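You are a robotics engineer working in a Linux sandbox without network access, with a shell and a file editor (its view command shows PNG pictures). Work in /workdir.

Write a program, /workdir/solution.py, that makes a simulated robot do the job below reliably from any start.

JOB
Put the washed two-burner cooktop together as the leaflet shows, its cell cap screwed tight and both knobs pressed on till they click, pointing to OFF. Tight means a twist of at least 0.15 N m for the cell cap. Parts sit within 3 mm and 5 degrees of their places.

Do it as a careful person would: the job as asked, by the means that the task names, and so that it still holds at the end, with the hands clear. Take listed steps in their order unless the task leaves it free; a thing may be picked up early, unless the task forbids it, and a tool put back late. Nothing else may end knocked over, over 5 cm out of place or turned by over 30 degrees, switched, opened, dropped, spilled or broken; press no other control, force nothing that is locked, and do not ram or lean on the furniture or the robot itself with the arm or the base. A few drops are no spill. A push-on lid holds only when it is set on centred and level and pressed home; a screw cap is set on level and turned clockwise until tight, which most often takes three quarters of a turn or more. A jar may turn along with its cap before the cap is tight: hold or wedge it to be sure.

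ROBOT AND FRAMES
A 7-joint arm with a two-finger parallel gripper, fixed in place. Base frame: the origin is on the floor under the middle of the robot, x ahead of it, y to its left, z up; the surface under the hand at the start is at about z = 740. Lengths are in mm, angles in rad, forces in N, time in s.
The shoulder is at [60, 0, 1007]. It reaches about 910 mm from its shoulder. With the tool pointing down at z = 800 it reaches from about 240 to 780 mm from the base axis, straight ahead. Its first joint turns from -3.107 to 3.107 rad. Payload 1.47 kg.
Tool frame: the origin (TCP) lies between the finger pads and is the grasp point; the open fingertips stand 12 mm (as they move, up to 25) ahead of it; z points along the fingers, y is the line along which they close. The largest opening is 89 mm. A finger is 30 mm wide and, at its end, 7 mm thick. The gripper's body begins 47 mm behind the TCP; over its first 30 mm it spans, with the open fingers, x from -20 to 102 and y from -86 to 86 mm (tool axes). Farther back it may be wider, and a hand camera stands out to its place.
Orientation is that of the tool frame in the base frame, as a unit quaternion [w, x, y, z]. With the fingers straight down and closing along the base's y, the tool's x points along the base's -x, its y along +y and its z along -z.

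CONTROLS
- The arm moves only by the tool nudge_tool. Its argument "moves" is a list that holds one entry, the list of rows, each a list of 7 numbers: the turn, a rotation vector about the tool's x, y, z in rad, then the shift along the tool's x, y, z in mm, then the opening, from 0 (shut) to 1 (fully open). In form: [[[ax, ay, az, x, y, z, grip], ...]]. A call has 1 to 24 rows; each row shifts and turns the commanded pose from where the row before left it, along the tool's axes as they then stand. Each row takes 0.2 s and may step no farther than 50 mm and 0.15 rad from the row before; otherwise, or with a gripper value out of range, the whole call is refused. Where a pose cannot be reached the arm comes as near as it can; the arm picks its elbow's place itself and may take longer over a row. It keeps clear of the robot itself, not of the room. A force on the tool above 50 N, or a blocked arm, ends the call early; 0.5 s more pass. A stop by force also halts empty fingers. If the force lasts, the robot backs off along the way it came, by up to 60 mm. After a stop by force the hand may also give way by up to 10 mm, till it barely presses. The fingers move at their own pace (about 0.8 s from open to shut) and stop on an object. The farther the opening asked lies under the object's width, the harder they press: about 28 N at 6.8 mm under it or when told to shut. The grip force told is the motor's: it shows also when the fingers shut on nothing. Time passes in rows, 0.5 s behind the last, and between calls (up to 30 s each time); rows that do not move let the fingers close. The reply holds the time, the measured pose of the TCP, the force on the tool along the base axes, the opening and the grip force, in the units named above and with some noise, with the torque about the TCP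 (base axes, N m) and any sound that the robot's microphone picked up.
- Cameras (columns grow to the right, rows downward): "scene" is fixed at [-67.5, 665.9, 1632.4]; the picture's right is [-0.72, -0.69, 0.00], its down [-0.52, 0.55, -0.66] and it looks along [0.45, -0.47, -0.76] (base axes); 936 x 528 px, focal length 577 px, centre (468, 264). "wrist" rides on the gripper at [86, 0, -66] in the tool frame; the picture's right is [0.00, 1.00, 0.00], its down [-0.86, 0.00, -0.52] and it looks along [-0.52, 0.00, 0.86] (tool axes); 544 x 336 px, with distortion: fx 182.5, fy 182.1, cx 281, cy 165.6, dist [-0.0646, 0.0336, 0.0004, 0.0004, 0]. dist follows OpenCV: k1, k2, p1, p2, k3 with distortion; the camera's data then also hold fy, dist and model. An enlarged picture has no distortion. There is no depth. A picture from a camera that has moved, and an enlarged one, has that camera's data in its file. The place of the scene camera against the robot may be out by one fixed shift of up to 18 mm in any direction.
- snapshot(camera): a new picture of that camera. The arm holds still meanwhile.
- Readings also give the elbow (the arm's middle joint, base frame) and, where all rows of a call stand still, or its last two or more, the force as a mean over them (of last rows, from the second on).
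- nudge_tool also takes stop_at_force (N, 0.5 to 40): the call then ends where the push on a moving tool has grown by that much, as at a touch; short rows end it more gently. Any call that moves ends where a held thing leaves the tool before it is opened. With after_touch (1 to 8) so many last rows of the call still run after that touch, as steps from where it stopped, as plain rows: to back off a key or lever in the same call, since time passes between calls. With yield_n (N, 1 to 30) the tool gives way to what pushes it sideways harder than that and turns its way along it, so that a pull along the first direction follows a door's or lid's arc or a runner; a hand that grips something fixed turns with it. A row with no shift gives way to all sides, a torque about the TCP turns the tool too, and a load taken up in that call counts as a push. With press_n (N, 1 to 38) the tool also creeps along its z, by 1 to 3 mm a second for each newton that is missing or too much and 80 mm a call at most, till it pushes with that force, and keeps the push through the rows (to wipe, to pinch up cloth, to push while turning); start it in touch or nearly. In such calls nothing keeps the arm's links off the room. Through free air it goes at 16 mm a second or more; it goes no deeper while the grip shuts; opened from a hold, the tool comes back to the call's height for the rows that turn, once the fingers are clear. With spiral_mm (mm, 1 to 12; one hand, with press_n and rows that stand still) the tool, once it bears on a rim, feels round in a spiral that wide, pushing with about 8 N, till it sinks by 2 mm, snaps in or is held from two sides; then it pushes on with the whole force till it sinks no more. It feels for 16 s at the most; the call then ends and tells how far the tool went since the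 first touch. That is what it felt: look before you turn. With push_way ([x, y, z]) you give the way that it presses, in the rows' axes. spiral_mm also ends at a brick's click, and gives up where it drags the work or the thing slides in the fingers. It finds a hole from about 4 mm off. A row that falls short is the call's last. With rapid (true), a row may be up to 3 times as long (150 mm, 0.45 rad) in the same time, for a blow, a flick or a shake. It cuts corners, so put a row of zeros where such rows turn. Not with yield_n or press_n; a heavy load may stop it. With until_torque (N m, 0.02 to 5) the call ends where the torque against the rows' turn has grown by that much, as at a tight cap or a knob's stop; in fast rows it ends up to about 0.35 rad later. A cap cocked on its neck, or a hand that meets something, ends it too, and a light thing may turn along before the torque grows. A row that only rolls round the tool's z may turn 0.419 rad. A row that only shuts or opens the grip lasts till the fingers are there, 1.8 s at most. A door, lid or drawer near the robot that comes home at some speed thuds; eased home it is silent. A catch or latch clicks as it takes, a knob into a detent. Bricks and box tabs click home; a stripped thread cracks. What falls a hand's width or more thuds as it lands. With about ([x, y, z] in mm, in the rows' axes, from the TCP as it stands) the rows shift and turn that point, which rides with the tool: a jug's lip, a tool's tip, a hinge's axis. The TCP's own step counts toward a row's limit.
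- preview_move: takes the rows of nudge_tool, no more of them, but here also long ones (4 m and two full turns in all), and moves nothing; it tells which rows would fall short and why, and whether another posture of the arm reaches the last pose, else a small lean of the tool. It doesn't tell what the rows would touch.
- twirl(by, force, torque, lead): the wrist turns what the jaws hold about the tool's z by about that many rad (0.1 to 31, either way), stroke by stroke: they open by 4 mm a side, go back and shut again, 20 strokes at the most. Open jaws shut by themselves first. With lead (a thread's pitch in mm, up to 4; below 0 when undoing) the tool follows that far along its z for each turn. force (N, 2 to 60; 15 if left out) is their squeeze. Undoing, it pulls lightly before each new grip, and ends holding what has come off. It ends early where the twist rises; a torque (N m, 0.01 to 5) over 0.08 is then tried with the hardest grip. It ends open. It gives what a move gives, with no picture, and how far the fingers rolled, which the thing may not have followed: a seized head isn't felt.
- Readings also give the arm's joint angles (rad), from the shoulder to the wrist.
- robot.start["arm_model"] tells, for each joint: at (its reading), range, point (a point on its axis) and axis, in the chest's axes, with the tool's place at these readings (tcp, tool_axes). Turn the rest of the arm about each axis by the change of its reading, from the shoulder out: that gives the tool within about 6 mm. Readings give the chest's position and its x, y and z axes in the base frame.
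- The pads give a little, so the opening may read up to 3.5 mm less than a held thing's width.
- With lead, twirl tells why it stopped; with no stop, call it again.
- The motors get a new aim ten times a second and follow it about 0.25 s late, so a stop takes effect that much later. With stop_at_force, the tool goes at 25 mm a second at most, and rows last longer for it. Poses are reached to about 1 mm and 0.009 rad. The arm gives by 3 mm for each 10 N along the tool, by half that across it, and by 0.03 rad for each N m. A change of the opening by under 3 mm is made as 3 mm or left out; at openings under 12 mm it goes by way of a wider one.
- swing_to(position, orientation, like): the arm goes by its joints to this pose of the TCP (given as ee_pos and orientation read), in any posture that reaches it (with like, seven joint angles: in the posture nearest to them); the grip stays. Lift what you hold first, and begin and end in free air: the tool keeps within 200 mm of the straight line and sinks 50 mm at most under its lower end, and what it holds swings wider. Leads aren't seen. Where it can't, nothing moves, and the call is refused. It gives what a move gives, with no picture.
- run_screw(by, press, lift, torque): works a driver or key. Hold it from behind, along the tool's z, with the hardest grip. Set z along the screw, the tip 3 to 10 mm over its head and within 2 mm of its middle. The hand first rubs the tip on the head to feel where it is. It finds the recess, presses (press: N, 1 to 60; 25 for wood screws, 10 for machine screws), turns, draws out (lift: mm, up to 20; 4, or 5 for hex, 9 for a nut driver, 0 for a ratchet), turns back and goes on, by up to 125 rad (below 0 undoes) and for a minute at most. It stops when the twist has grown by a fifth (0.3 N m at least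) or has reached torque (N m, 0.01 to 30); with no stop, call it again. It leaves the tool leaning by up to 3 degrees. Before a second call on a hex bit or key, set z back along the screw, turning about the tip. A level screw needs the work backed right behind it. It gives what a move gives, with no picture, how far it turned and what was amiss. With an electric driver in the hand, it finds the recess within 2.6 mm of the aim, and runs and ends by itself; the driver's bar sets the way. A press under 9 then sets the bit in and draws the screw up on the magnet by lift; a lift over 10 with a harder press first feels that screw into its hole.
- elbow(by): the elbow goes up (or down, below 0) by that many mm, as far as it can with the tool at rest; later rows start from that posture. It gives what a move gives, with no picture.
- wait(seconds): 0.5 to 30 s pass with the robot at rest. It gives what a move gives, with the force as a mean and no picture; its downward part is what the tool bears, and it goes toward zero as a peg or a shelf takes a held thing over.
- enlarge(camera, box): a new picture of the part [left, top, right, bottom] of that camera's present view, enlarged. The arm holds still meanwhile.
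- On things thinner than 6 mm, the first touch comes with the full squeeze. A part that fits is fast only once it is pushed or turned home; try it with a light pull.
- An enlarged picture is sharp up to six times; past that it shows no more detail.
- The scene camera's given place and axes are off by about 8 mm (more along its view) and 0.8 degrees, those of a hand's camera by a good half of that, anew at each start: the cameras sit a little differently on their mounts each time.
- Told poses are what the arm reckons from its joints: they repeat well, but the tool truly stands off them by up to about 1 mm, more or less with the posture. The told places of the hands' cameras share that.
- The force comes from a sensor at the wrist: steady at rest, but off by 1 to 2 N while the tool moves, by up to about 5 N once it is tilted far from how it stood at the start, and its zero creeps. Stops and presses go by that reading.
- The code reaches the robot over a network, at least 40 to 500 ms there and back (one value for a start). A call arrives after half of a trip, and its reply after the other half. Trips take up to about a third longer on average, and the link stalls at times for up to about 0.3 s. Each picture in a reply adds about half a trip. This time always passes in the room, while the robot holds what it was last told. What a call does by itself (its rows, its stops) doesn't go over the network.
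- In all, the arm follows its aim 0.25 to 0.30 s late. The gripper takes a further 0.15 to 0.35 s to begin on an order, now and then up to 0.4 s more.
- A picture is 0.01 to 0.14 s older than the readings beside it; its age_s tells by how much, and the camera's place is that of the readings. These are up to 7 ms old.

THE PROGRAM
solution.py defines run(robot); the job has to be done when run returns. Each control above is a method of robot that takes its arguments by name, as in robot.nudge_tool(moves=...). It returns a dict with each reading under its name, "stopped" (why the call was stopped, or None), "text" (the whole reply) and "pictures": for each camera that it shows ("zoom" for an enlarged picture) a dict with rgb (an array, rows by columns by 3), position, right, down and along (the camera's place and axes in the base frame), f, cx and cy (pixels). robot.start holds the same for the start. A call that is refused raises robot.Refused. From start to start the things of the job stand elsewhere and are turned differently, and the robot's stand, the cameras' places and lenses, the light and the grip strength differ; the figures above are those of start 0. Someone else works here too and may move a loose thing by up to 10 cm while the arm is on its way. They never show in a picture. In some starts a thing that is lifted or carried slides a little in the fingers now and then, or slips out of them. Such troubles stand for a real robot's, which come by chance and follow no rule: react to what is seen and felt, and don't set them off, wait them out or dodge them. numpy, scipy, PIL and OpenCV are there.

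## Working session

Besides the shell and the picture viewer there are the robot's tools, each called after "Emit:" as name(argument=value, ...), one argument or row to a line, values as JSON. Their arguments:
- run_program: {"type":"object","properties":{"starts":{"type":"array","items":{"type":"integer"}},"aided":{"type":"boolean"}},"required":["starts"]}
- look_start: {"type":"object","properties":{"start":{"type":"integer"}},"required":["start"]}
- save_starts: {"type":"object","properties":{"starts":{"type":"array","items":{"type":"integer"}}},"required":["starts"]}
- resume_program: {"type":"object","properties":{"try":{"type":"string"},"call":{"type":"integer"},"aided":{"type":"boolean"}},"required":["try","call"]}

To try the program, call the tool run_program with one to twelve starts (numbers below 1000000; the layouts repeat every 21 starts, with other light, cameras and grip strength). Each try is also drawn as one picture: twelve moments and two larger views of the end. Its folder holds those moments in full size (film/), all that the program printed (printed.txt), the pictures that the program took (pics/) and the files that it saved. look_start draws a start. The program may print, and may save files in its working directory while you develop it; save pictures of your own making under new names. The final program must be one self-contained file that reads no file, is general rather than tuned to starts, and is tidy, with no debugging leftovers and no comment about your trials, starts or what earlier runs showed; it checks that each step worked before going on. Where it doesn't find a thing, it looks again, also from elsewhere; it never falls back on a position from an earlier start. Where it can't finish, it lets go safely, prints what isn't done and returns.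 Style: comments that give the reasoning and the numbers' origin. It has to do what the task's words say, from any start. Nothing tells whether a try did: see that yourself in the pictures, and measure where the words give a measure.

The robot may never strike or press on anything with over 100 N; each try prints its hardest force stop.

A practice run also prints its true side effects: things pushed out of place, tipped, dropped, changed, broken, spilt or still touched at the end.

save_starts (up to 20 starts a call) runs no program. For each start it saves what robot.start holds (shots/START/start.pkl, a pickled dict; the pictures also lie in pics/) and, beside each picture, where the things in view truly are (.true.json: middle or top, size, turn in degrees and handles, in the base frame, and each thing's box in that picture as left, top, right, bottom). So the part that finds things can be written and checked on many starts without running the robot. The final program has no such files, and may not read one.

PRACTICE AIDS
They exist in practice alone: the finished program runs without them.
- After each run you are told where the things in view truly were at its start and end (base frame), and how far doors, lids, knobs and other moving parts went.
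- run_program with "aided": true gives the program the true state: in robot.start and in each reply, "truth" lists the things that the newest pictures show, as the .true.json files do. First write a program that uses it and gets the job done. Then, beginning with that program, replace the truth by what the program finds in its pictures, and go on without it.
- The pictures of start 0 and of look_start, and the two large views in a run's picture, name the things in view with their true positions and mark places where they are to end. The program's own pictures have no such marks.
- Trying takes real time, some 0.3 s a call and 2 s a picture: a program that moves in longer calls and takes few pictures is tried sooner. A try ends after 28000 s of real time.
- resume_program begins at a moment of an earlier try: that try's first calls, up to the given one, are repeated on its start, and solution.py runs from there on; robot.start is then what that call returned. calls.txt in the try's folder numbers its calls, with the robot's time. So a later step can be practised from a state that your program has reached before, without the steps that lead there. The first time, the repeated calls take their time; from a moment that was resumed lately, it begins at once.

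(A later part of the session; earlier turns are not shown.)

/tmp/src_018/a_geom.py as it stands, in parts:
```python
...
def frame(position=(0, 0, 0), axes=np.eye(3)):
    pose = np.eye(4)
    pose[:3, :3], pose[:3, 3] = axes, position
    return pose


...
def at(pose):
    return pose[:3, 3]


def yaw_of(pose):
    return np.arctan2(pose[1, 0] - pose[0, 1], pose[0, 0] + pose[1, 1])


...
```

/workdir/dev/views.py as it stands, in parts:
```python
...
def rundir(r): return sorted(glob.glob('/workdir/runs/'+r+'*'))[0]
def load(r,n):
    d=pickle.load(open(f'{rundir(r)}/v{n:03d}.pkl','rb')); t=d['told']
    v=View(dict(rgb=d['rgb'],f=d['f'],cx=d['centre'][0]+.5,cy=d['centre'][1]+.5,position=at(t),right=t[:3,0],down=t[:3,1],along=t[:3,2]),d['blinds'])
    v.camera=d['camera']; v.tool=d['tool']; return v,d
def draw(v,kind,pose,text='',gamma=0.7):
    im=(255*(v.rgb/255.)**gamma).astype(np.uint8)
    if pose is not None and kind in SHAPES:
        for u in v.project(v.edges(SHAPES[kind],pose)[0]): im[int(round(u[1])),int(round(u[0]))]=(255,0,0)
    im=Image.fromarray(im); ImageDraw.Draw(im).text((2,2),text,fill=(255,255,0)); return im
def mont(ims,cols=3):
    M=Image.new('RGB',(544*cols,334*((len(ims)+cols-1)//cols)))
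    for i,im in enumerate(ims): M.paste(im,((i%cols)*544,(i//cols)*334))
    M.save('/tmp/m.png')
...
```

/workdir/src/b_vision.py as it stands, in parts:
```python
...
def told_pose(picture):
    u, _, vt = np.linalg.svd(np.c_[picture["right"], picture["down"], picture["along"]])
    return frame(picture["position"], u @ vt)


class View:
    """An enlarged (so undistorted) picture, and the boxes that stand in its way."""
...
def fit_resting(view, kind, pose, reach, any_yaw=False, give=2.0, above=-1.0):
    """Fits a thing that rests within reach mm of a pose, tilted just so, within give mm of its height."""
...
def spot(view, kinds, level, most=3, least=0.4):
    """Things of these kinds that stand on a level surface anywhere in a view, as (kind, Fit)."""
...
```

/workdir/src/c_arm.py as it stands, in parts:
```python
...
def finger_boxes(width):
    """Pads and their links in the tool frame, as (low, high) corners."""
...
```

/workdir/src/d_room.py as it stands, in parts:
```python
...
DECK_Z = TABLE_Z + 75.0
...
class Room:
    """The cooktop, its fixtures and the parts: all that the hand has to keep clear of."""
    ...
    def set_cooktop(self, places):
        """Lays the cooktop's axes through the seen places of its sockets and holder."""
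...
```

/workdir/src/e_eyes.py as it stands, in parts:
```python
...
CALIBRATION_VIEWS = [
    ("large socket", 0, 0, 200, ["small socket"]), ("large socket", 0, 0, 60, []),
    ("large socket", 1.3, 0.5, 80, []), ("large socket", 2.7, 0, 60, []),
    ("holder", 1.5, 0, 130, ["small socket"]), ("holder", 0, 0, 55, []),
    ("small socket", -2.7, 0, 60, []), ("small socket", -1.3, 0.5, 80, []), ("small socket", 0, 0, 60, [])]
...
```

```bash
cd /workdir && cat src/h_job.py; sed -n 84,104p src/b_vision.py; cat dev/t_debug.py dev/t_topple.py /tmp/cfg.py; ls dev runs | head -120
```

```text
# --------------------------------------------------------------------- job

STEPS = [("cell", "holder"), ("cap", "holder"),
         ("drip ring", "large socket"), ("drip ring", "small socket"),
         ("large cup", "large socket"), ("small cup", "small socket"),
         ("large ring", "large socket"), ("small ring", "small socket"),
         ("large cover", "large socket"), ("small cover", "small socket"),
         ("pot stand", "large socket"), ("pot stand", "small socket"),
         ("knob", "left spindle"), ("knob", "right spindle")]
ATTEMPTS = 15  # for each step; turning a part up from its head alone takes three


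class Job(Handler):
    """Seats the parts in the leaflet's order and checks them."""

    def __init__(self, robot):
        super().__init__(robot)
        self.done = {}  # step: (part, seat)

    def lower(self, seat):
        """Lowers the held part into its seat. If it catches on the rim a second time, it feels round for the hole."""
        arm = self.arm
        part, grasp = self.load
        fitting = FITTINGS[part.kind]
        for attempt in range(3):
            if not self.check_hold():
                raise Trouble(f"the {part.kind} sits oddly in the fingers")
            home = grasp.tool(seat)
            above, down = shifted(home, (fitting.entry + 2) * Z), home[2, 3] + fitting.short
            arm.move(above, 6, stop_at_force=8)
            arm.settle(above, 0.45)
            self.report("above", at(arm.pose) - at(home), arm.force)
            arm.move(shifted(arm.aim, (down - 3 - arm.aim[2, 3]) * Z), 1.5, stop_at_force=7)
            self.report("down", at(arm.pose) - at(home), arm.force, str(arm.reply["stopped"])[:30])
            if attempt and arm.pose[2, 3] > down + 2.2 and self.holding():
                arm.follow([arm.aim] * 3, press_n=9, spiral_mm=3, push_way=(-arm.aim[2, :3]).tolist())
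                self.report("NOTE spiral", at(arm.pose) - at(home), arm.force, str(arm.reply["stopped"])[:70])
            if arm.pose[2, 3] < down + 2.2:
                return
            arm.move(shifted(arm.aim, (above[2, 3] + 10 - arm.aim[2, 3]) * Z), 8)
        raise Trouble(f"the {part.kind} does not go into its seat")

    def press(self, home, clicks):
        """Presses a knob on till it clicks. The arm gives 3 mm for each 10 N, so it is aimed past home."""
        arm = self.arm
        for force in (22, 30, 38):
            if not self.holding():
                break
            arm.move(shifted(arm.aim, (home[2, 3] - 0.4 * force - 4 - arm.aim[2, 3]) * Z), 1.0, stop_at_force=force)
            self.report("press", force, at(arm.pose) - at(home), arm.force, arm.clicks - clicks, str(arm.reply["stopped"])[:30])
            if arm.clicks > clicks:
                return
        raise Trouble("the knob did not click")

    def twirl_cap(self, cap, **how):
        """Takes the cap anew, upright, and turns it; gives the twirl's reply."""
        arm = self.arm
        grasp = pinch(42, 6, 8, bearing(at(cap.pose)) - yaw_of(cap.pose))
        tool = grasp.tool(cap.pose)
        arm.opening = grasp.opening / MAX_OPENING
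        self.travel(backed(tool, 40))
        arm.move(tool, 5, stop_at_force=6)
        reply = arm.note(self.robot.twirl(force=25, **how))
        self.report("twirl", reply["fingers rolled"], reply["stopped"], at(arm.pose) - at(tool), [l for l in reply["text"].split("\n") if "heard" in l])
        arm.grip(grasp.opening)
        arm.move(backed(tool), 20)
        arm.rest()
        return reply

    def screw(self, cap, seat):
        """Turns the cap down its 3 mm thread to twice the twist that counts as tight. A cocked cap
        takes that twist too, but stays high; it is turned back and started afresh."""
        home = shifted(seat, -FITTINGS["cap"].seat * Z)
        for _ in range(3):
            reply = self.twirl_cap(cap, by=20, torque=0.3, lead=3)
            tight = "torque asked" in (reply["stopped"] or "")
            if self.seated(cap, home):
                if tight:
                    return home
            else:
                cap.pose = seat
                self.twirl_cap(cap, by=-abs(reply["fingers rolled"]) - 1, lead=-3)
        raise Trouble("the cap does not go tight")

    def sits(self, part, seat):
        """The job allows 3 mm and 5 degrees; the picture is good to 0.5 mm and 1 degree."""
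        part.pose = seat
        above = FITTINGS["cell"].entry if part.kind == "cell" else -1.0
        view = self.look_at(seat, part.shape.radius + 9, part.shape.height)
        fit = fit_resting(view, part.kind, seat, 6, above=above)
        tipped = refine([view], part.shape, fit.pose, (X, Y, Z), (X, Y), above)
        self.report("measure", part.kind, at(fit.pose), yaw_of(fit.pose), at(fit.pose) - at(seat), fit.match, "tipped", tilt_of(tipped.pose), tipped.pose[2, 3] - seat[2, 3], tipped.match - fit.match, view, fit)
        pose = tipped.pose if tipped.match > fit.match + 0.08 else fit.pose
        twist = abs(wrap(yaw_of(pose) - yaw_of(seat), part.shape.period)) if part.shape.period else 0.0
        return (fit.match > GOOD_MATCH and fit.seen > 0.25 and np.linalg.norm(at(pose) - at(seat)) < 2.6
                and max(twist, tilt_of(pose)) < np.radians(4))

    def inspect(self, part, seat, rolls=(0, 1.5)):
        """Goes to look at a seat, from a second side if the first look leaves doubt."""
        for roll in rolls:
            self.look_from(at(seat) + part.shape.height * Z, roll, 60 + part.shape.radius)
            if self.sits(part, seat):
                return True
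        return False

    def seated(self, part, seat):
        return self.sits(part, seat) or self.inspect(part, seat, rolls=(1.5, -1.5))

    def install(self, step):
        """One attempt at a step. It may end with the part merely stood where it can be had better."""
        kind, fixture = step
        fitting = FITTINGS[kind]
        # The stands' prongs point at the corners; a knob's pointer points to the back, at OFF.
        yaw = yaw_of(self.room.cooktop) + (np.pi / 4 if kind == "pot stand" else 0)
        seat = upright(at(self.room.fixtures[fixture].pose) + fitting.seat * Z, yaw)
        # Of two alike, one that lies on the cooktop is in the way and comes first.
        part = min(self.find(kind), key=lambda part: apart(part.pose, seat) - 10 * part.middle()[2])
        self.pick(part)
        grasp = self.load[1]
        if not grasp.final:
            self.set_down()
            return
        turns = np.arange(0, 2 * np.pi - 0.01, part.shape.period or 0.2)
        end = self.choose_place([(0, seat @ upright(fitting.short * Z, yaw)) for yaw in turns])
        seat = shifted(end, -fitting.short * Z)
        try:
            self.convey(shifted(seat, (fitting.entry + 16) * Z))
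            clicks = self.arm.clicks
            self.lower(seat)
            if kind == "knob":
                self.press(grasp.tool(seat), clicks)
        except Trouble:
            # A part that has slipped out over its seat may have dropped in; a knob has to click.
            if kind == "knob" or self.holding() or apart(self.arm.pose @ grasp.held, seat) > 25:
                raise
        self.let_go(seat)
        part.doubtful = True  # till it is seen on its seat
        if not self.seated(part, seat):
            raise Trouble(f"the {kind} does not sit on its seat")
        if kind == "cap":
            seat = self.screw(part, seat)
        part.fitted, part.doubtful, self.tried = True, False, []
        self.done[step] = part, seat

    def review(self):
        """Looks over the parts that were seated earlier and that no other part holds down."""
        for index, step in reversed(list(enumerate(STEPS))):
            covered = any(later in self.done and later[1] == step[1] and later[0] != "pot stand"
                          for later in STEPS[index + 1:])
            if step in self.done and not covered and not self.inspect(*self.done[step]):
                self.report("NOTE", step, "has left its seat")
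                part, _ = self.done.pop(step)
                part.fitted = False
                self.take_stock(part)

    def recover(self):
        """After trouble: stands what is still held on the table; what has fallen has to be looked for."""
        arm = self.arm
        if self.load and self.holding():
            arm.move(shifted(arm.aim, 15 * Z), 5, stop_at_force=9)
            self.set_down()
        elif self.load:
            part, grasp = self.load
            part.pose = arm.pose @ grasp.held
            self.load, part.doubtful = None, True
        self.straighten()

    def next_step(self):
        return next((step for step in STEPS if step not in self.done), None)

    def assemble(self):
        attempts = collections.Counter()
        trouble, upset, unchecked = "the parts do not stay in place", False, False
        while attempts[self.next_step()] < ATTEMPTS:
            attempts[self.next_step()] += 1
            try:
                if upset:
                    self.recover()
                    upset = False
                for part in self.room.parts[:]:
                    if part.doubtful and part in self.room.parts:
                        self.take_stock(part)
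                if unchecked or not self.next_step():
                    self.review()
                    unchecked = False
                if not self.next_step():
                    return
                self.install(self.next_step())
            except Missing:
                raise
            except (Trouble, self.robot.Refused) as error:
                self.report("TROUBLE", error, at(self.arm.pose), self.arm.width)
                trouble, upset = str(error), True
                # What went wrong near the cooktop may have unseated something there.
                unchecked |= apart(self.arm.pose, self.room.cooktop) < 400 and self.arm.pose[2, 3] > DECK_Z
        raise Trouble(trouble)

    def withdraw(self):
        """Lets go of anything that is still held, where it can stand, and lifts the hand clear."""
        arm = self.arm
        try:
            if self.load:
                self.recover()
        except (Trouble, self.robot.Refused):
            if self.load:
                arm.move(shifted(arm.aim, -150 * Z), 4, stop_at_force=5)
                self.let_go(arm.pose @ self.load[1].held)
        arm.move(pulled_in(shifted(arm.aim, max(0.0, 1050 - arm.aim[2, 3]) * Z)))


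def run(robot):
    job = Job(robot)
    try:
        job.find_cooktop()
        job.calibrate()
        job.survey()
        job.assemble()
        print("The cooktop is put together.")
    except (Trouble, robot.Refused) as trouble:
        left = ", ".join(f"{kind} on the {fixture}" for kind, fixture in STEPS if (kind, fixture) not in job.done)
        print(f"Stopped: {trouble}. Not done: {left or 'the last check'}.")
    job.withdraw()
        along /= np.linalg.norm(along, axis=1, keepdims=True) + 1e-9
        return points, along[:, ::-1] * [1, -1], free.sum() / max(len(free), 1)

    def nearest_edges(self, points, normals, reach):
        """Pixels from each point to the picture's edge along its normal, and a weight for each."""
        steps = np.arange(-np.ceil(reach) - 1, np.ceil(reach) + 1.1, 0.5)
        line = self.project(points)[:, None] + normals[:, None] * steps[:, None]
        along = normals[:, None, ::-1] * [1, -1]
        values = sum(sample(self.log, line + k * along) for k in (-1.5, 0, 1.5)) / 3
        slope = np.linalg.norm(values[:, 2:] - values[:, :-2], axis=2)
        before, middle, after = slope[:, :-2], slope[:, 1:-1], slope[:, 2:]
        steps = steps[2:-2]
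        merit = (middle >= before) * (middle > after) * middle / (middle + 8 * self.grain)
        merit *= np.exp(-0.5 * (steps / reach) ** 2)
        i, k = np.arange(len(points)), merit.argmax(1)
        a, b, c = before[i, k], middle[i, k], after[i, k]
        offset = steps[k] + np.clip(0.25 * (a - c) / np.minimum(a - 2 * b + c, -1e-9), -0.5, 0.5)
        return offset, (merit.max(1) > 0) * b ** 2 / (b ** 2 + (5 * self.grain) ** 2)

    def colour(self, points):
        free = self.sees(points)


import pickle, time as _time, traceback
np.set_printoptions(precision=2, suppress=True, linewidth=200)
_log = open('log.txt', 'w'); _views = []
def _report(self, *things):
    words = []
    view = [t for t in things if isinstance(t, View)]; fit = [t for t in things if isinstance(t, Fit)]
    for t in things:
        if isinstance(t, (View, Fit)): continue
        words.append(f"{t:.2f}" if isinstance(t, float) else str(t).replace('\n', ' | '))
    if view:
        v = view[0]; n = len(_views)
        _views.append(dict(tag=things[0], kind=things[1], rgb=v.rgb, f=v.focal, centre=v.centre, told=v.told, camera=v.camera, tool=v.tool, blinds=v.blinds, pose=fit[0].pose if fit else None))
        pickle.dump(_views[-1], open(f'v{n:03d}.pkl', 'wb'))
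        words.append(f"[v{n}]")
    _log.write(f"{self.arm.reply['time_s']:.0f}s " + ' '.join(words) + '\n'); _log.flush()
Scout.report = _report
_note = Arm.note; _stat = dict(low=2000, j3=0)
def _noted(self, reply, aim=None):
    t = reply['text']; j = reply['joint angles']
    _stat['low'] = min(_stat['low'], reply['elbow'][2]); _stat['j3'] = max(_stat['j3'], abs(j[2]))
    for l in t.split('\n'):
        if 'leant' in l or 'blocked' in l or 'above 50' in l or 'thud' in l or 'crack' in l:
            _log.write(f"{reply['time_s']:.0f}s NOTE reply {l[:90]} {reply['ee_pos']}\n")
    return _note(self, reply, aim)
Arm.note = _noted
_run = run
def run(robot):
    t = _time.time()
    try:
        _run(robot)
    except KeyboardInterrupt:
        print('time cap')
    except Exception:
        _log.write(traceback.format_exc()); print(traceback.format_exc()[-600:])
    _log.write(f'real {_time.time()-t:.0f} cpu {_time.process_time():.0f} {_stat}\n'); _log.flush()

import os
_Job = Job
CAP = 1900
class Job(_Job):
    """Practice only: lets parts fall on purpose, to try the recovery."""
    def __init__(self, robot):
        super().__init__(robot)
        self.rng = np.random.default_rng(int(robot.start["pictures"]["wrist"]["rgb"].sum()) + SALT)
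        self.t0 = _time.time(); self.drops = 0; self.hem = ''; self.testing = False
        self.mode = 'A' if self.rng.random() < SHARE_A else 'B'
        self.report("NOTE mode", self.mode, os.getcwd())
    def travel(self, goal):
        if _time.time() - self.t0 > CAP: self.report("NOTE time cap"); raise KeyboardInterrupt
        super().travel(goal)
    def convey(self, goal, gap=15.0):
        part, grasp = self.load
        if self.mode == 'B' and grasp.final and goal[2, 3] > DECK_Z and self.drops < 5 and self.rng.random() < 0.35:
            arm = self.arm; follow = arm.follow
            def cut(poses, **o):
                arm.follow = follow
                near = [i for i, p in enumerate(poses) if p[2, 3] > poses[0][2, 3] + 30]
                n = int(self.rng.choice(near)) if near else len(poses) // 2
                if not follow(poses[:n + 1], **o): return False
                arm.grip(grasp.opening); arm.move(backed(arm.aim, 45)); arm.grip(0); self.drops += 1
                self.report("NOTE dropped", part.kind, at(poses[n] @ grasp.held))
                grasp.held = frame(45 * Z) @ grasp.held
                return False
            arm.follow = cut
        super().convey(goal, gap)
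    def topple(self, part):
        arm = self.arm
        want = self.rng.choice([1.3, 1.8, 1.8]); lean0 = -0.7
        global grasps_for
        keep = grasps_for; f = FITTINGS[part.kind]
        yaws = bearing(at(part.pose)) - yaw_of(part.pose) + np.arange(-10, 11) * 0.25
        w = 38 if part.kind == 'knob' else f.width
        tip = 1.5 if part.kind == 'knob' else f.tip
        grasps_for = lambda p: [(0, pinch(w, tip, f.gap, y, s * 0.75)) for y in yaws for s in (1, -1)]
        try: self.pick(part)
        finally: grasps_for = keep
        grasp = self.load[1]; tool = np.linalg.inv(grasp.held); hinge = tool[:3, 1] * [1, 1, 0]
        options = []
        for (cost, place), yaw, s in itertools.product(self.free_places(part), np.arange(20) * np.pi / 10, (1, -1)):
            rest = frame((0, 0, 0), turn(hinge * s * want))
            low = min(carry(rest, part.shape.skin)[:, 2].min(), carry(rest @ tool, hand_points(grasp.opening))[:, 2].min())
            options.append((cost, grasp, place @ upright((0, 0, 6 - low), yaw) @ rest))
        _, pose = self.choose(part, options)
        _Job.convey(self, shifted(pose, 15 * Z)); arm.move(grasp.tool(pose), 5, stop_at_force=5)
        self.let_go(pose); part.doubtful = True; self.hem = self.rng.choice(['', 'shift', 'shift', 'none'])
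        self.report("NOTE toppled", part.kind, at(pose), tilt_of(pose))
    def install(self, step):
        if self.mode == 'B': return super().install(step)
        part = max(self.find(step[0]), key=lambda p: self.room.parts.index(p))
        global grasps_for
        keep = grasps_for; hem, self.hem = self.hem, ''
        if hem: self.report("NOTE hemmed", hem)
        if hem: grasps_for = lambda p: keep(p) if p is not part else [(c, g) for c, g in keep(p) if g.lying is not None and hem == 'shift']
        try: self.pick(part)
        finally: grasps_for = keep
        if self.load[1].final:
            self.report("NOTE RECOVERED", part.kind, self.check_hold())
            self.set_down(); self.done[step] = part, part.pose
        else: self.set_down()
    def review(self):
        if self.mode == 'B': super().review()
    def assemble(self):
        global STEPS
        if self.mode == 'B': return super().assemble()
        for kind in self.rng.permutation(KINDS):
            kind = str(kind); STEPS = [(kind, 'holder')]; self.done = {}; self.tried = []
            try:
                for p in self.room.parts[:]:
                    if p.doubtful and p in self.room.parts: self.take_stock(p)
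                self.topple(self.find(kind)[0])
                super().assemble()
            except Missing as e:
                self.report("NOTE FAILED", kind, e)
                if 'cap' in str(e) and 'time' in str(e): return
            except Trouble as e:
                self.report("NOTE FAILED", kind, e); self.recover()
SALT = 1; SHARE_A = 0.5
KINDS = ["cell", "cap", "large cup", "small cup", "large ring", "small ring", "large cover", "small cover", "knob", "cell"]
dev:
base0.py
build.sh
cal1.py
e1.py
e2.py
e3.py
e4.py
e5.py
e6.py
fitshape.py
layouts.py
loctest.py
mock.py
mont.py
o_survey.py
remeasure.py
score.py
story.py
straytest.py
sub.py
sum.py
t_debug.py
t_survey.py
t_topple.py
t_under.py
views.py
vis0.py

runs:
001_start0
004_start0
005_start0
006_start0
007_start0
008_start0
009_start0
010_start2
010_start5
011_start0
012_start10
012_start14
012_start3
012_start5
013_start1
013_start11
013_start12
013_start13
013_start14
013_start2
013_start4
013_start5
013_start6
013_start7
013_start8
013_start9
014_start7
015_start13
016_start4
017_start1
017_start15
017_start16
017_start17
017_start18
017_start19
017_start20
017_start4
017_start6
017_start7
017_start8
017_start9
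018_start0
018_start10
018_start11
018_start12
018_start17
018_start18
018_start19
018_start2
018_start3
018_start5
018_start8
018_start9
019_start17
020_start17
021_start8
022_start9
023_start9
024_start0
025_start0
026_start21
026_start22
026_start23
026_start24
026_start25
026_start26
026_start27
026_start28
026_start29
026_start30
026_start31
026_start32
```

```bash
cd /workdir && ls runs/026_start28 | head -30; ls runs/026_start28/pics | head -60; head -60 runs/026_start28/calls.txt | cut -c1-260; cat runs/026_start28/pics/008_zoom.json; cat dev/build.sh dev/sub.py dev/views.py; head -5 runs/026_start28/log.txt
```

```text
calls.txt
film
film.png
log.txt
pics
printed.txt
solution.py
v000.pkl
v001.pkl
v002.pkl
v003.pkl
v004.pkl
v005.pkl
v006.pkl
v007.pkl
v008.pkl
v009.pkl
v010.pkl
v011.pkl
v012.pkl
v013.pkl
v014.pkl
v015.pkl
v016.pkl
v017.pkl
v018.pkl
v019.pkl
v020.pkl
v021.pkl
v022.pkl
000_scene.json
000_scene.png
000_wrist.json
000_wrist.png
003_zoom.json
003_zoom.png
008_zoom.json
008_zoom.png
009_zoom.json
009_zoom.png
014_zoom.json
014_zoom.png
019_zoom.json
019_zoom.png
024_zoom.json
024_zoom.png
029_zoom.json
029_zoom.png
030_zoom.json
030_zoom.png
035_zoom.json
035_zoom.png
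040_zoom.json
040_zoom.png
045_zoom.json
045_zoom.png
050_zoom.json
050_zoom.png
054_zoom.json
054_zoom.png
057_zoom.json
057_zoom.png
061_zoom.json
061_zoom.png
064_zoom.json
064_zoom.png
068_zoom.json
068_zoom.png
071_zoom.json
071_zoom.png
075_zoom.json
075_zoom.png
078_zoom.json
078_zoom.png
082_zoom.json
082_zoom.png
085_zoom.json
085_zoom.png
089_zoom.json
089_zoom.png
098_zoom.json
098_zoom.png
104_zoom.json
104_zoom.png
108_zoom.json
108_zoom.png
115_zoom.json
115_zoom.png
121_zoom.json
121_zoom.png
1 3.6 s swing_to
2 4.5 s nudge_tool
3 4.6 s enlarge
4 7.7 s nudge_tool
5 8.7 s elbow
6 9.8 s wait
7 9.9 s enlarge
8 10.2 s enlarge
9 12.1 s nudge_tool
10 13.1 s elbow
11 14.2 s wait
12 14.3 s enlarge
13 17.5 s nudge_tool
14 18.4 s elbow
15 19.6 s wait
16 19.7 s enlarge
17 23.1 s nudge_tool
18 24.0 s elbow
19 25.1 s wait
20 25.3 s enlarge
21 28.6 s nudge_tool
22 29.6 s elbow
23 30.7 s wait
24 30.8 s enlarge
25 31.0 s enlarge
26 34.4 s nudge_tool
27 35.3 s elbow
28 36.5 s wait
29 36.6 s enlarge
30 42.1 s nudge_tool
31 43.1 s elbow
32 44.2 s wait
33 44.4 s enlarge
34 47.7 s nudge_tool
35 48.6 s elbow
36 49.8 s wait
37 49.9 s enlarge
38 53.2 s nudge_tool
39 54.2 s elbow
40 55.3 s wait
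41 55.4 s enlarge
42 69.9 s nudge_tool
43 70.8 s elbow
44 71.0 s enlarge
45 73.3 s nudge_tool
46 74.3 s elbow
47 74.4 s enlarge
48 77.0 s nudge_tool
49 77.9 s elbow
50 78.0 s enlarge
51 80.6 s nudge_tool
52 81.5 s elbow
53 81.7 s enlarge
54 84.2 s nudge_tool
55 85.2 s elbow
56 85.3 s enlarge
57 87.7 s nudge_tool
58 88.6 s elbow
59 88.8 s enlarge
60 93.1 s nudge_tool
{"position": [618.4, 176.8, 1092.2], "right": [0.3028, -0.9531, 0.001], "down": [-0.8165, -0.2588, 0.5161], "along": [-0.4916, -0.1571, -0.8565], "f": 1064.7, "cx": 268.9, "cy": 424.1, "age_s": 0.124}#!/bin/bash
# build.sh [extra dev files appended]
cd /workdir; cat src/[a-z]_*.py "$@" > solution.py; python3 -c "import ast;ast.parse(open('/workdir/solution.py').read())"
def sub(f,a,b):
    f='/workdir/src/'+f; s=open(f).read(); assert s.count(a)==1,(f,a,s.count(a)); open(f,'w').write(s.replace(a,b))
def between(f,a,b,new):
    f='/workdir/src/'+f; s=open(f).read(); i=s.index(a); j=s.index(b,i) if b else len(s); open(f,'w').write(s[:i]+new+s[j:])
import sys,pickle,glob
exec(''.join(open(f).read() for f in sorted(glob.glob('/workdir/src/[a-z]_*.py'))))
from PIL import Image, ImageDraw
np.set_printoptions(precision=2,suppress=True,linewidth=200)
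def rundir(r): return sorted(glob.glob('/workdir/runs/'+r+'*'))[0]
def load(r,n):
    d=pickle.load(open(f'{rundir(r)}/v{n:03d}.pkl','rb')); t=d['told']
    v=View(dict(rgb=d['rgb'],f=d['f'],cx=d['centre'][0]+.5,cy=d['centre'][1]+.5,position=at(t),right=t[:3,0],down=t[:3,1],along=t[:3,2]),d['blinds'])
    v.camera=d['camera']; v.tool=d['tool']; return v,d
def draw(v,kind,pose,text='',gamma=0.7):
    im=(255*(v.rgb/255.)**gamma).astype(np.uint8)
    if pose is not None and kind in SHAPES:
        for u in v.project(v.edges(SHAPES[kind],pose)[0]): im[int(round(u[1])),int(round(u[0]))]=(255,0,0)
    im=Image.fromarray(im); ImageDraw.Draw(im).text((2,2),text,fill=(255,255,0)); return im
def mont(ims,cols=3):
    M=Image.new('RGB',(544*cols,334*((len(ims)+cols-1)//cols)))
    for i,im in enumerate(ims): M.paste(im,((i%cols)*544,(i//cols)*334))
    M.save('/tmp/m.png')
if __name__=='__main__':
    ns=[]
    for a in sys.argv[3:]:
        lo,_,hi=a.partition('-'); ns+=range(int(lo),int(hi or lo)+1)
    ims=[]
    for n in ns:
        v,d=load(sys.argv[1],n); ims.append(draw(v,d['kind'],d['pose'],f"{n} {d['tag']} {d['kind']}"))
    mont(ims,int(sys.argv[2]))
0s NOTE mode B /workdir/runs/026_start28
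55s calibration [ 5.08 -3.07 11.22 -3.33 -1.12 -0.93] [513.5   -0.21 815.13] 0.37 9 0.63 6.17 [ 0.04 -0.71  1.07] [ 86.38   0.07 -65.84]
71s scan - [ 330.    0. 1007.] 0.00 1.00 [-200.9, -44.1, 1144.1] [v0]
74s scan - [ 312.4   212.59 1007.  ] 0.00 1.00 [-157.0, -150.1, 1145.9] [v1]
78s scan - [ 272.41  474.64 1007.  ] 0.00 1.00 [-32.9, -91.1, 1274.9] [v2]
```

```bash
cd /workdir && grep -h calibration runs/01[3-9]*/log.txt runs/026*/log.txt | cut -c1-200; nproc; free -g
```

```text
48s calibration [-1.04  4.97  2.32  0.07  0.69 -0.68] [514.9    0.3  814.87] 0.07 11 0.10 0.89 [-0.63  0.47  0.95] [ 86.37   0.06 -65.99]
50s calibration [-1.27 -1.97 -5.28 -0.17  0.29 -0.82] [515.02   0.29 815.08] 0.03 11 0.10 0.82 [0.25 0.79 0.76] [ 86.42   0.   -66.18]
51s calibration [-0.98 -1.68  1.95 -0.28 -0.59 -0.62] [515.19   0.18 815.14] 0.08 11 0.12 1.32 [0.77 0.6  0.96] [ 86.41   0.02 -66.14]
52s calibration [-4.78  2.95  2.05 -0.97 -0.05 -0.04] [515.01   0.2  815.73] 0.03 11 0.12 1.34 [0.88 0.23 0.46] [ 86.5    0.03 -66.54]
54s calibration [-0.53  1.37  3.61  0.58  0.37  0.21] [515.55   0.18 815.7 ] 0.02 11 0.10 1.00 [0.5  0.48 0.53] [ 86.4   -0.14 -66.25]
47s calibration [-1.96  1.49 -2.68  0.23 -0.63 -0.95] [514.75  -0.06 814.9 ] 0.08 11 0.11 0.95 [0.91 0.57 1.02] [ 86.31   0.   -66.01]
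47s calibration [-3.03 -0.61 -4.36 -0.46  0.12  0.17] [515.11  -0.01 814.83] 0.08 11 0.14 0.80 [-1.24  0.18  0.99] [ 86.47   0.08 -66.16]
47s calibration [ 1.96  3.35 -1.21 -0.41  0.15 -0.23] [514.53 -99.25 814.83] 0.11 11 0.10 1.02 [0.87 0.65 1.35] [ 86.4    0.02 -65.77]
55s calibration [ 1.29 -1.21  7.87 -0.23 -0.67 -0.34] [565.55  -0.14 815.19] -0.01 11 0.15 0.98 [-0.6   0.51  0.44] [ 86.36   0.06 -66.36]
50s calibration [-5.64 -0.52 -1.15 -0.21  0.97  0.18] [514.9    0.16 815.17] 0.07 11 0.14 0.97 [0.99 0.53 1.22] [ 86.53   0.05 -65.97]
51s calibration [ 2.2  -1.85 -6.91  0.31  1.11 -0.51] [515.56  -0.27 815.04] -0.06 11 0.10 1.11 [0.54 0.64 1.54] [ 86.41  -0.09 -65.43]
48s calibration [-2.01 -5.68 -0.12  0.7  -0.53 -0.1 ] [514.88 100.23 814.93] 0.06 11 0.10 0.71 [-0.41 -1.02  0.77] [ 86.46  -0.07 -66.44]
51s calibration [-4.69  3.45  1.95 -0.69 -0.05 -0.03] [514.96   0.19 815.48] -0.01 11 0.16 1.06 [0.93 0.21 0.65] [ 86.55  -0.03 -66.35]
46s calibration [-1.    4.79  2.46 -0.05  0.68 -0.71] [514.92   0.32 814.95] 0.07 11 0.10 0.82 [-0.58  0.45  0.87] [ 86.49   0.01 -65.99]
52s calibration [-1.31  1.38 -0.25  0.09 -0.03  0.03] [515.95  -0.21 815.87] -0.03 11 0.16 2.04 [-0.75  0.54  0.18] [ 86.53  -0.04 -66.62]
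48s calibration [ 4.04 -0.88 -1.88 -0.28  0.21  0.31] [515.72  99.4  815.7 ] -0.18 11 0.19 1.20 [-0.77 -0.8   0.75] [ 86.52   0.07 -66.34]
60s calibration [ 2.13  0.99 -2.84  0.53 -0.72  0.21] [515.5  -99.22 815.11] 0.16 11 0.13 0.98 [0.25 1.06 0.85] [ 86.47  -0.03 -66.28]
48s calibration [ 0.63  0.49  2.29  0.02 -0.72 -0.29] [515.13   0.06 814.93] 0.10 11 0.10 0.76 [-0.86 -0.07  1.1 ] [ 86.41  -0.05 -65.79]
52s calibration [ 4.7  -4.24 -3.03  0.32 -0.26  0.07] [564.71  -0.27 815.39] 0.01 11 0.08 0.86 [ 0.25 -0.72  0.72] [ 86.45   0.07 -66.26]
52s calibration [  1.17  -5.05 -10.41   0.2    0.82   0.14] [514.76   0.97 815.02] 0.09 11 0.16 1.71 [-0.3  -0.84  1.28] [ 86.44  -0.04 -65.65]
45s calibration [-3.04 -0.48 -4.22 -0.33  0.09  0.2 ] [514.97   0.04 815.01] 0.05 11 0.16 0.85 [-1.1   0.11  0.59] [ 86.5   -0.03 -66.6 ]
52s calibration [ 1.4  -0.93  7.52 -0.25 -0.66 -0.33] [565.51  -0.15 815.18] 0.03 11 0.12 0.94 [-0.58  0.44  0.92] [ 86.43  -0.1  -65.86]
49s calibration [-5.54 -0.71 -0.74 -0.18  0.96  0.26] [514.82   0.15 815.26] 0.01 11 0.11 0.96 [1.03 0.56 0.78] [ 86.39   0.05 -66.42]
46s calibration [ 2.11 -1.89 -6.53  0.39  1.1  -0.48] [515.53  -0.14 815.02] 0.00 11 0.11 1.27 [0.5  0.52 1.12] [ 86.43  -0.05 -65.92]
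46s calibration [-2.11 -5.91  0.03  0.61 -0.51 -0.17] [514.92 100.2  814.67] 0.11 11 0.09 0.74 [-0.4  -1.    0.84] [ 86.48  -0.02 -66.32]
48s calibration [ 1.2   0.91  7.5   0.6  -0.51  0.51] [565.33   0.15 815.39] 0.11 11 0.20 0.97 [ 0.2  -0.78  0.04] [ 86.56   0.1  -66.8 ]
45s calibration [ 4.25 -3.11  1.93  0.78  0.13 -0.44] [515.14   0.2  815.29] 0.05 11 0.13 0.82 [-0.86 -0.27  0.53] [ 86.56   0.03 -66.39]
48s calibration [-1.4  -1.93 -5.32 -0.16  0.39 -0.83] [515.07   0.24 815.19] 0.00 11 0.11 1.04 [0.22 0.84 0.63] [ 86.47  -0.07 -66.33]
49s calibration [-0.91 -1.8   2.04 -0.3  -0.57 -0.55] [515.09   0.29 815.32] 0.06 11 0.13 1.10 [0.88 0.49 0.59] [ 86.39  -0.17 -66.42]
54s calibration [ 2.02  1.12 -2.58  0.63 -0.65  0.28] [515.58 -99.21 814.91] 0.17 11 0.22 0.83 [0.19 1.1  0.84] [ 86.5    0.06 -66.24]
49s calibration [ 0.66  0.38  2.55  0.05 -0.73 -0.21] [515.2   0.1 815.3] 0.04 11 0.10 0.73 [-0.96 -0.11  0.56] [ 86.46   0.01 -66.4 ]
52s calibration [ 4.93 -4.2  -2.88  0.38 -0.34 -0.01] [564.67  -0.16 815.25] 0.01 11 0.07 1.03 [ 0.29 -0.85  0.59] [ 86.45  -0.03 -66.34]
45s calibration [-2.05  1.4  -2.46  0.15 -0.6  -0.86] [514.73  -0.05 814.9 ] 0.03 11 0.12 0.86 [0.9  0.57 1.01] [ 86.46  -0.02 -66.05]
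46s calibration [ 2.03  0.39  8.81  1.27  0.14 -0.13] [515.22 100.36 815.17] 0.03 11 0.09 1.27 [ 0.71 -0.77  1.04] [ 86.46   0.01 -66.05]
45s calibration [ 1.84  2.9  -0.87 -0.56  0.2  -0.28] [514.56 -99.31 814.76] 0.20 11 0.10 0.95 [0.85 0.79 1.01] [ 86.42   0.06 -66.1 ]
50s calibration [ 2.29 -1.94 -6.36  0.44  1.01 -0.53] [515.5   -0.34 815.16] -0.06 11 0.14 1.01 [0.56 0.79 0.63] [ 86.43   0.02 -66.21]
47s calibration [-2.37 -6.07  0.15  0.58 -0.38 -0.06] [514.98 100.18 814.84] 0.10 11 0.14 1.39 [-0.42 -0.95  0.58] [ 86.37   0.04 -66.64]
58s calibration [ 3.08  3.24  2.47  0.31 -0.47 -0.85] [564.77   0.06 814.69] -0.01 11 0.18 1.22 [0.79 0.68 0.73] [ 86.39  -0.02 -66.27]
58s calibration [ 3.06 -7.13  5.88 -0.12  0.27  0.15] [514.83   0.4  814.98] 0.08 11 0.25 1.35 [-0.25 -0.63  0.65] [ 86.28   0.1  -66.22]
70s calibration [ 3.71  3.54 -1.41  0.75  0.01  0.64] [514.94   1.61 815.26] 0.34 11 0.14 1.08 [0.04 0.82 0.59] [ 86.47   0.03 -66.3 ]
55s calibration [ 0.03 -3.3  -0.82 -0.45  1.1  -0.48] [515.36 100.58 815.29] 0.11 11 0.12 1.10 [ 0.63 -0.35  0.63] [ 86.46  -0.   -66.25]
62s calibration [ 2.19 -0.93  1.2   0.22 -0.23 -0.8 ] [515.14   0.37 815.24] 0.04 11 0.14 0.80 [ 0.32 -0.7   0.48] [ 86.47  -0.09 -66.28]
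60s calibration [ 3.28 -1.29  3.34 -0.25 -0.    0.16] [514.76 -99.95 814.88] 0.06 11 0.12 0.87 [-0.38  0.67  0.79] [ 86.48  -0.04 -66.06]
58s calibration [ 0.3  -4.01 11.97  0.05  0.07  0.56] [564.67  -0.58 814.66] -0.03 11 0.15 1.50 [1.14 0.39 1.47] [ 86.43  -0.03 -65.68]
55s calibration [ 5.08 -3.07 11.22 -3.33 -1.12 -0.93] [513.5   -0.21 815.13] 0.37 9 0.63 6.17 [ 0.04 -0.71  1.07] [ 86.38   0.07 -65.84]
62s calibration [-2.38 -3.02  1.55 -0.04 -0.66 -0.68] [515.29   0.49 814.99] 0.10 11 0.16 1.21 [0.92 0.23 0.76] [ 86.48  -0.08 -66.38]
61s calibration [ -1.28  -2.79 -12.36   0.28  -0.67   0.18] [514.5  100.42 814.67] 0.07 11 0.12 1.55 [-0.65 -0.7   1.09] [ 85.8    0.05 -65.07]
58s calibration [-2.27  0.49  1.87 -0.19  0.86  0.58] [515.01   0.66 815.05] 0.18 11 0.14 0.86 [-0.26  0.65  0.73] [ 86.45   0.11 -66.11]
62s calibration [-2.    1.96 -1.13 -0.51 -0.25  0.22] [514.88  -0.07 815.16] -0.03 11 0.16 0.66 [ 0.77 -0.29  0.7 ] [ 86.37  -0.08 -66.2 ]
2
               total        used        free      shared  buff/cache   available
Mem:               3           0           3           0           0           3
Swap:              0           0           0
```

```bash
cd /workdir && cat > dev/caltest.py <<'EOF'
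import sys, json, glob
sys.argv, args = sys.argv[:1], sys.argv[1:]
exec(open('/workdir/dev/views.py').read().split("if __name__")[0])
def pic(f):
    d=json.load(open(f)); d['rgb']=np.array(Image.open(f[:-5]+'.png').convert('RGB')); return d
def loadcal(run):
    fs=sorted(glob.glob(rundir(run)+'/pics/*_zoom.json'))
    lens=pic(rundir(run)+'/pics/000_wrist.json')
    mount=frame([86.4,0,-66.2], np.c_[[0,1,0],[-0.856,0,-0.517],[-0.517,0,0.856]])
    out=[]
    for f in fs[:14]:
        p=pic(f); t=told_pose(p); tool=t@np.linalg.inv(mount)
        v=View(p,[(tool,l,h) for l,h in finger_boxes(88.8)]); v.reading=tool; v.file=f; out.append(v)
    return out
if __name__=='__main__':
    vs=loadcal(args[0])
    room=Room(); names=["large socket","small socket","holder"]
    seen={n:[] for n in names}
    for name, fit in spot(vs[0], names, DECK_Z, most=4, least=0.3): seen[name].append(at(fit.pose)); print(name, at(fit.pose), fit.match)
    trios=[dict(zip(names,t)) for t in itertools.product(*seen.values())]
    print(room.set_cooktop(min(trios,key=room.set_cooktop)), at(room.cooktop), yaw_of(room.cooktop))
    order=[s for n,_,_,_,also in CALIBRATION_VIEWS for s in [n]+also]
    ims=[]
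    for name,v in zip(order,vs[1:]):
        fit=fit_resting(v,name,room.fixtures[name].pose,12,give=24)
        print(name,at(fit.pose)-at(room.fixtures[name].pose),round(fit.match,2),round(fit.seen,2))
        ims.append(draw(v,name,fit.pose,name))
    mont(ims,3)
EOF
python3 dev/caltest.py 026_start28
```

```text
large socket [535.66 160.41 815.  ] 0.39916075820776026
large socket [613.74   1.36 815.  ] 0.37171825918273915
small socket [ 535.32 -157.52  815.  ] 0.4061009063851808
small socket [534.9  155.85 815.  ] 0.3378726402121454
holder [537.81 163.61 815.  ] 0.36189731342061104
holder [617.33   1.37 815.  ] 0.4212375594054334
8.964761612859036 [521.1    1.46 815.  ] -0.0010418088477000941
large socket [0.36 2.16 3.72] 0.5 1.0
small socket [12.08 12.02  1.1 ] 0.23 1.0
large socket [-3.88  3.31  1.8 ] 0.35 1.0
large socket [-10.63   0.59  -2.12] 0.5 1.0
large socket [-5.   -7.02  0.  ] 0.34 1.0
holder [-8.57  3.89  2.95] 0.5 1.0
small socket [-16.87 -14.34  -6.89] 0.23 1.0
holder [-7.53  1.88 -1.  ] 0.46 1.0
small socket [-6.05 -2.96  0.47] 0.26 1.0
small socket [-3.39 -5.81 13.99] 0.44 1.0
small socket [-2.89 -2.25 -0.34] 0.27 1.0
```

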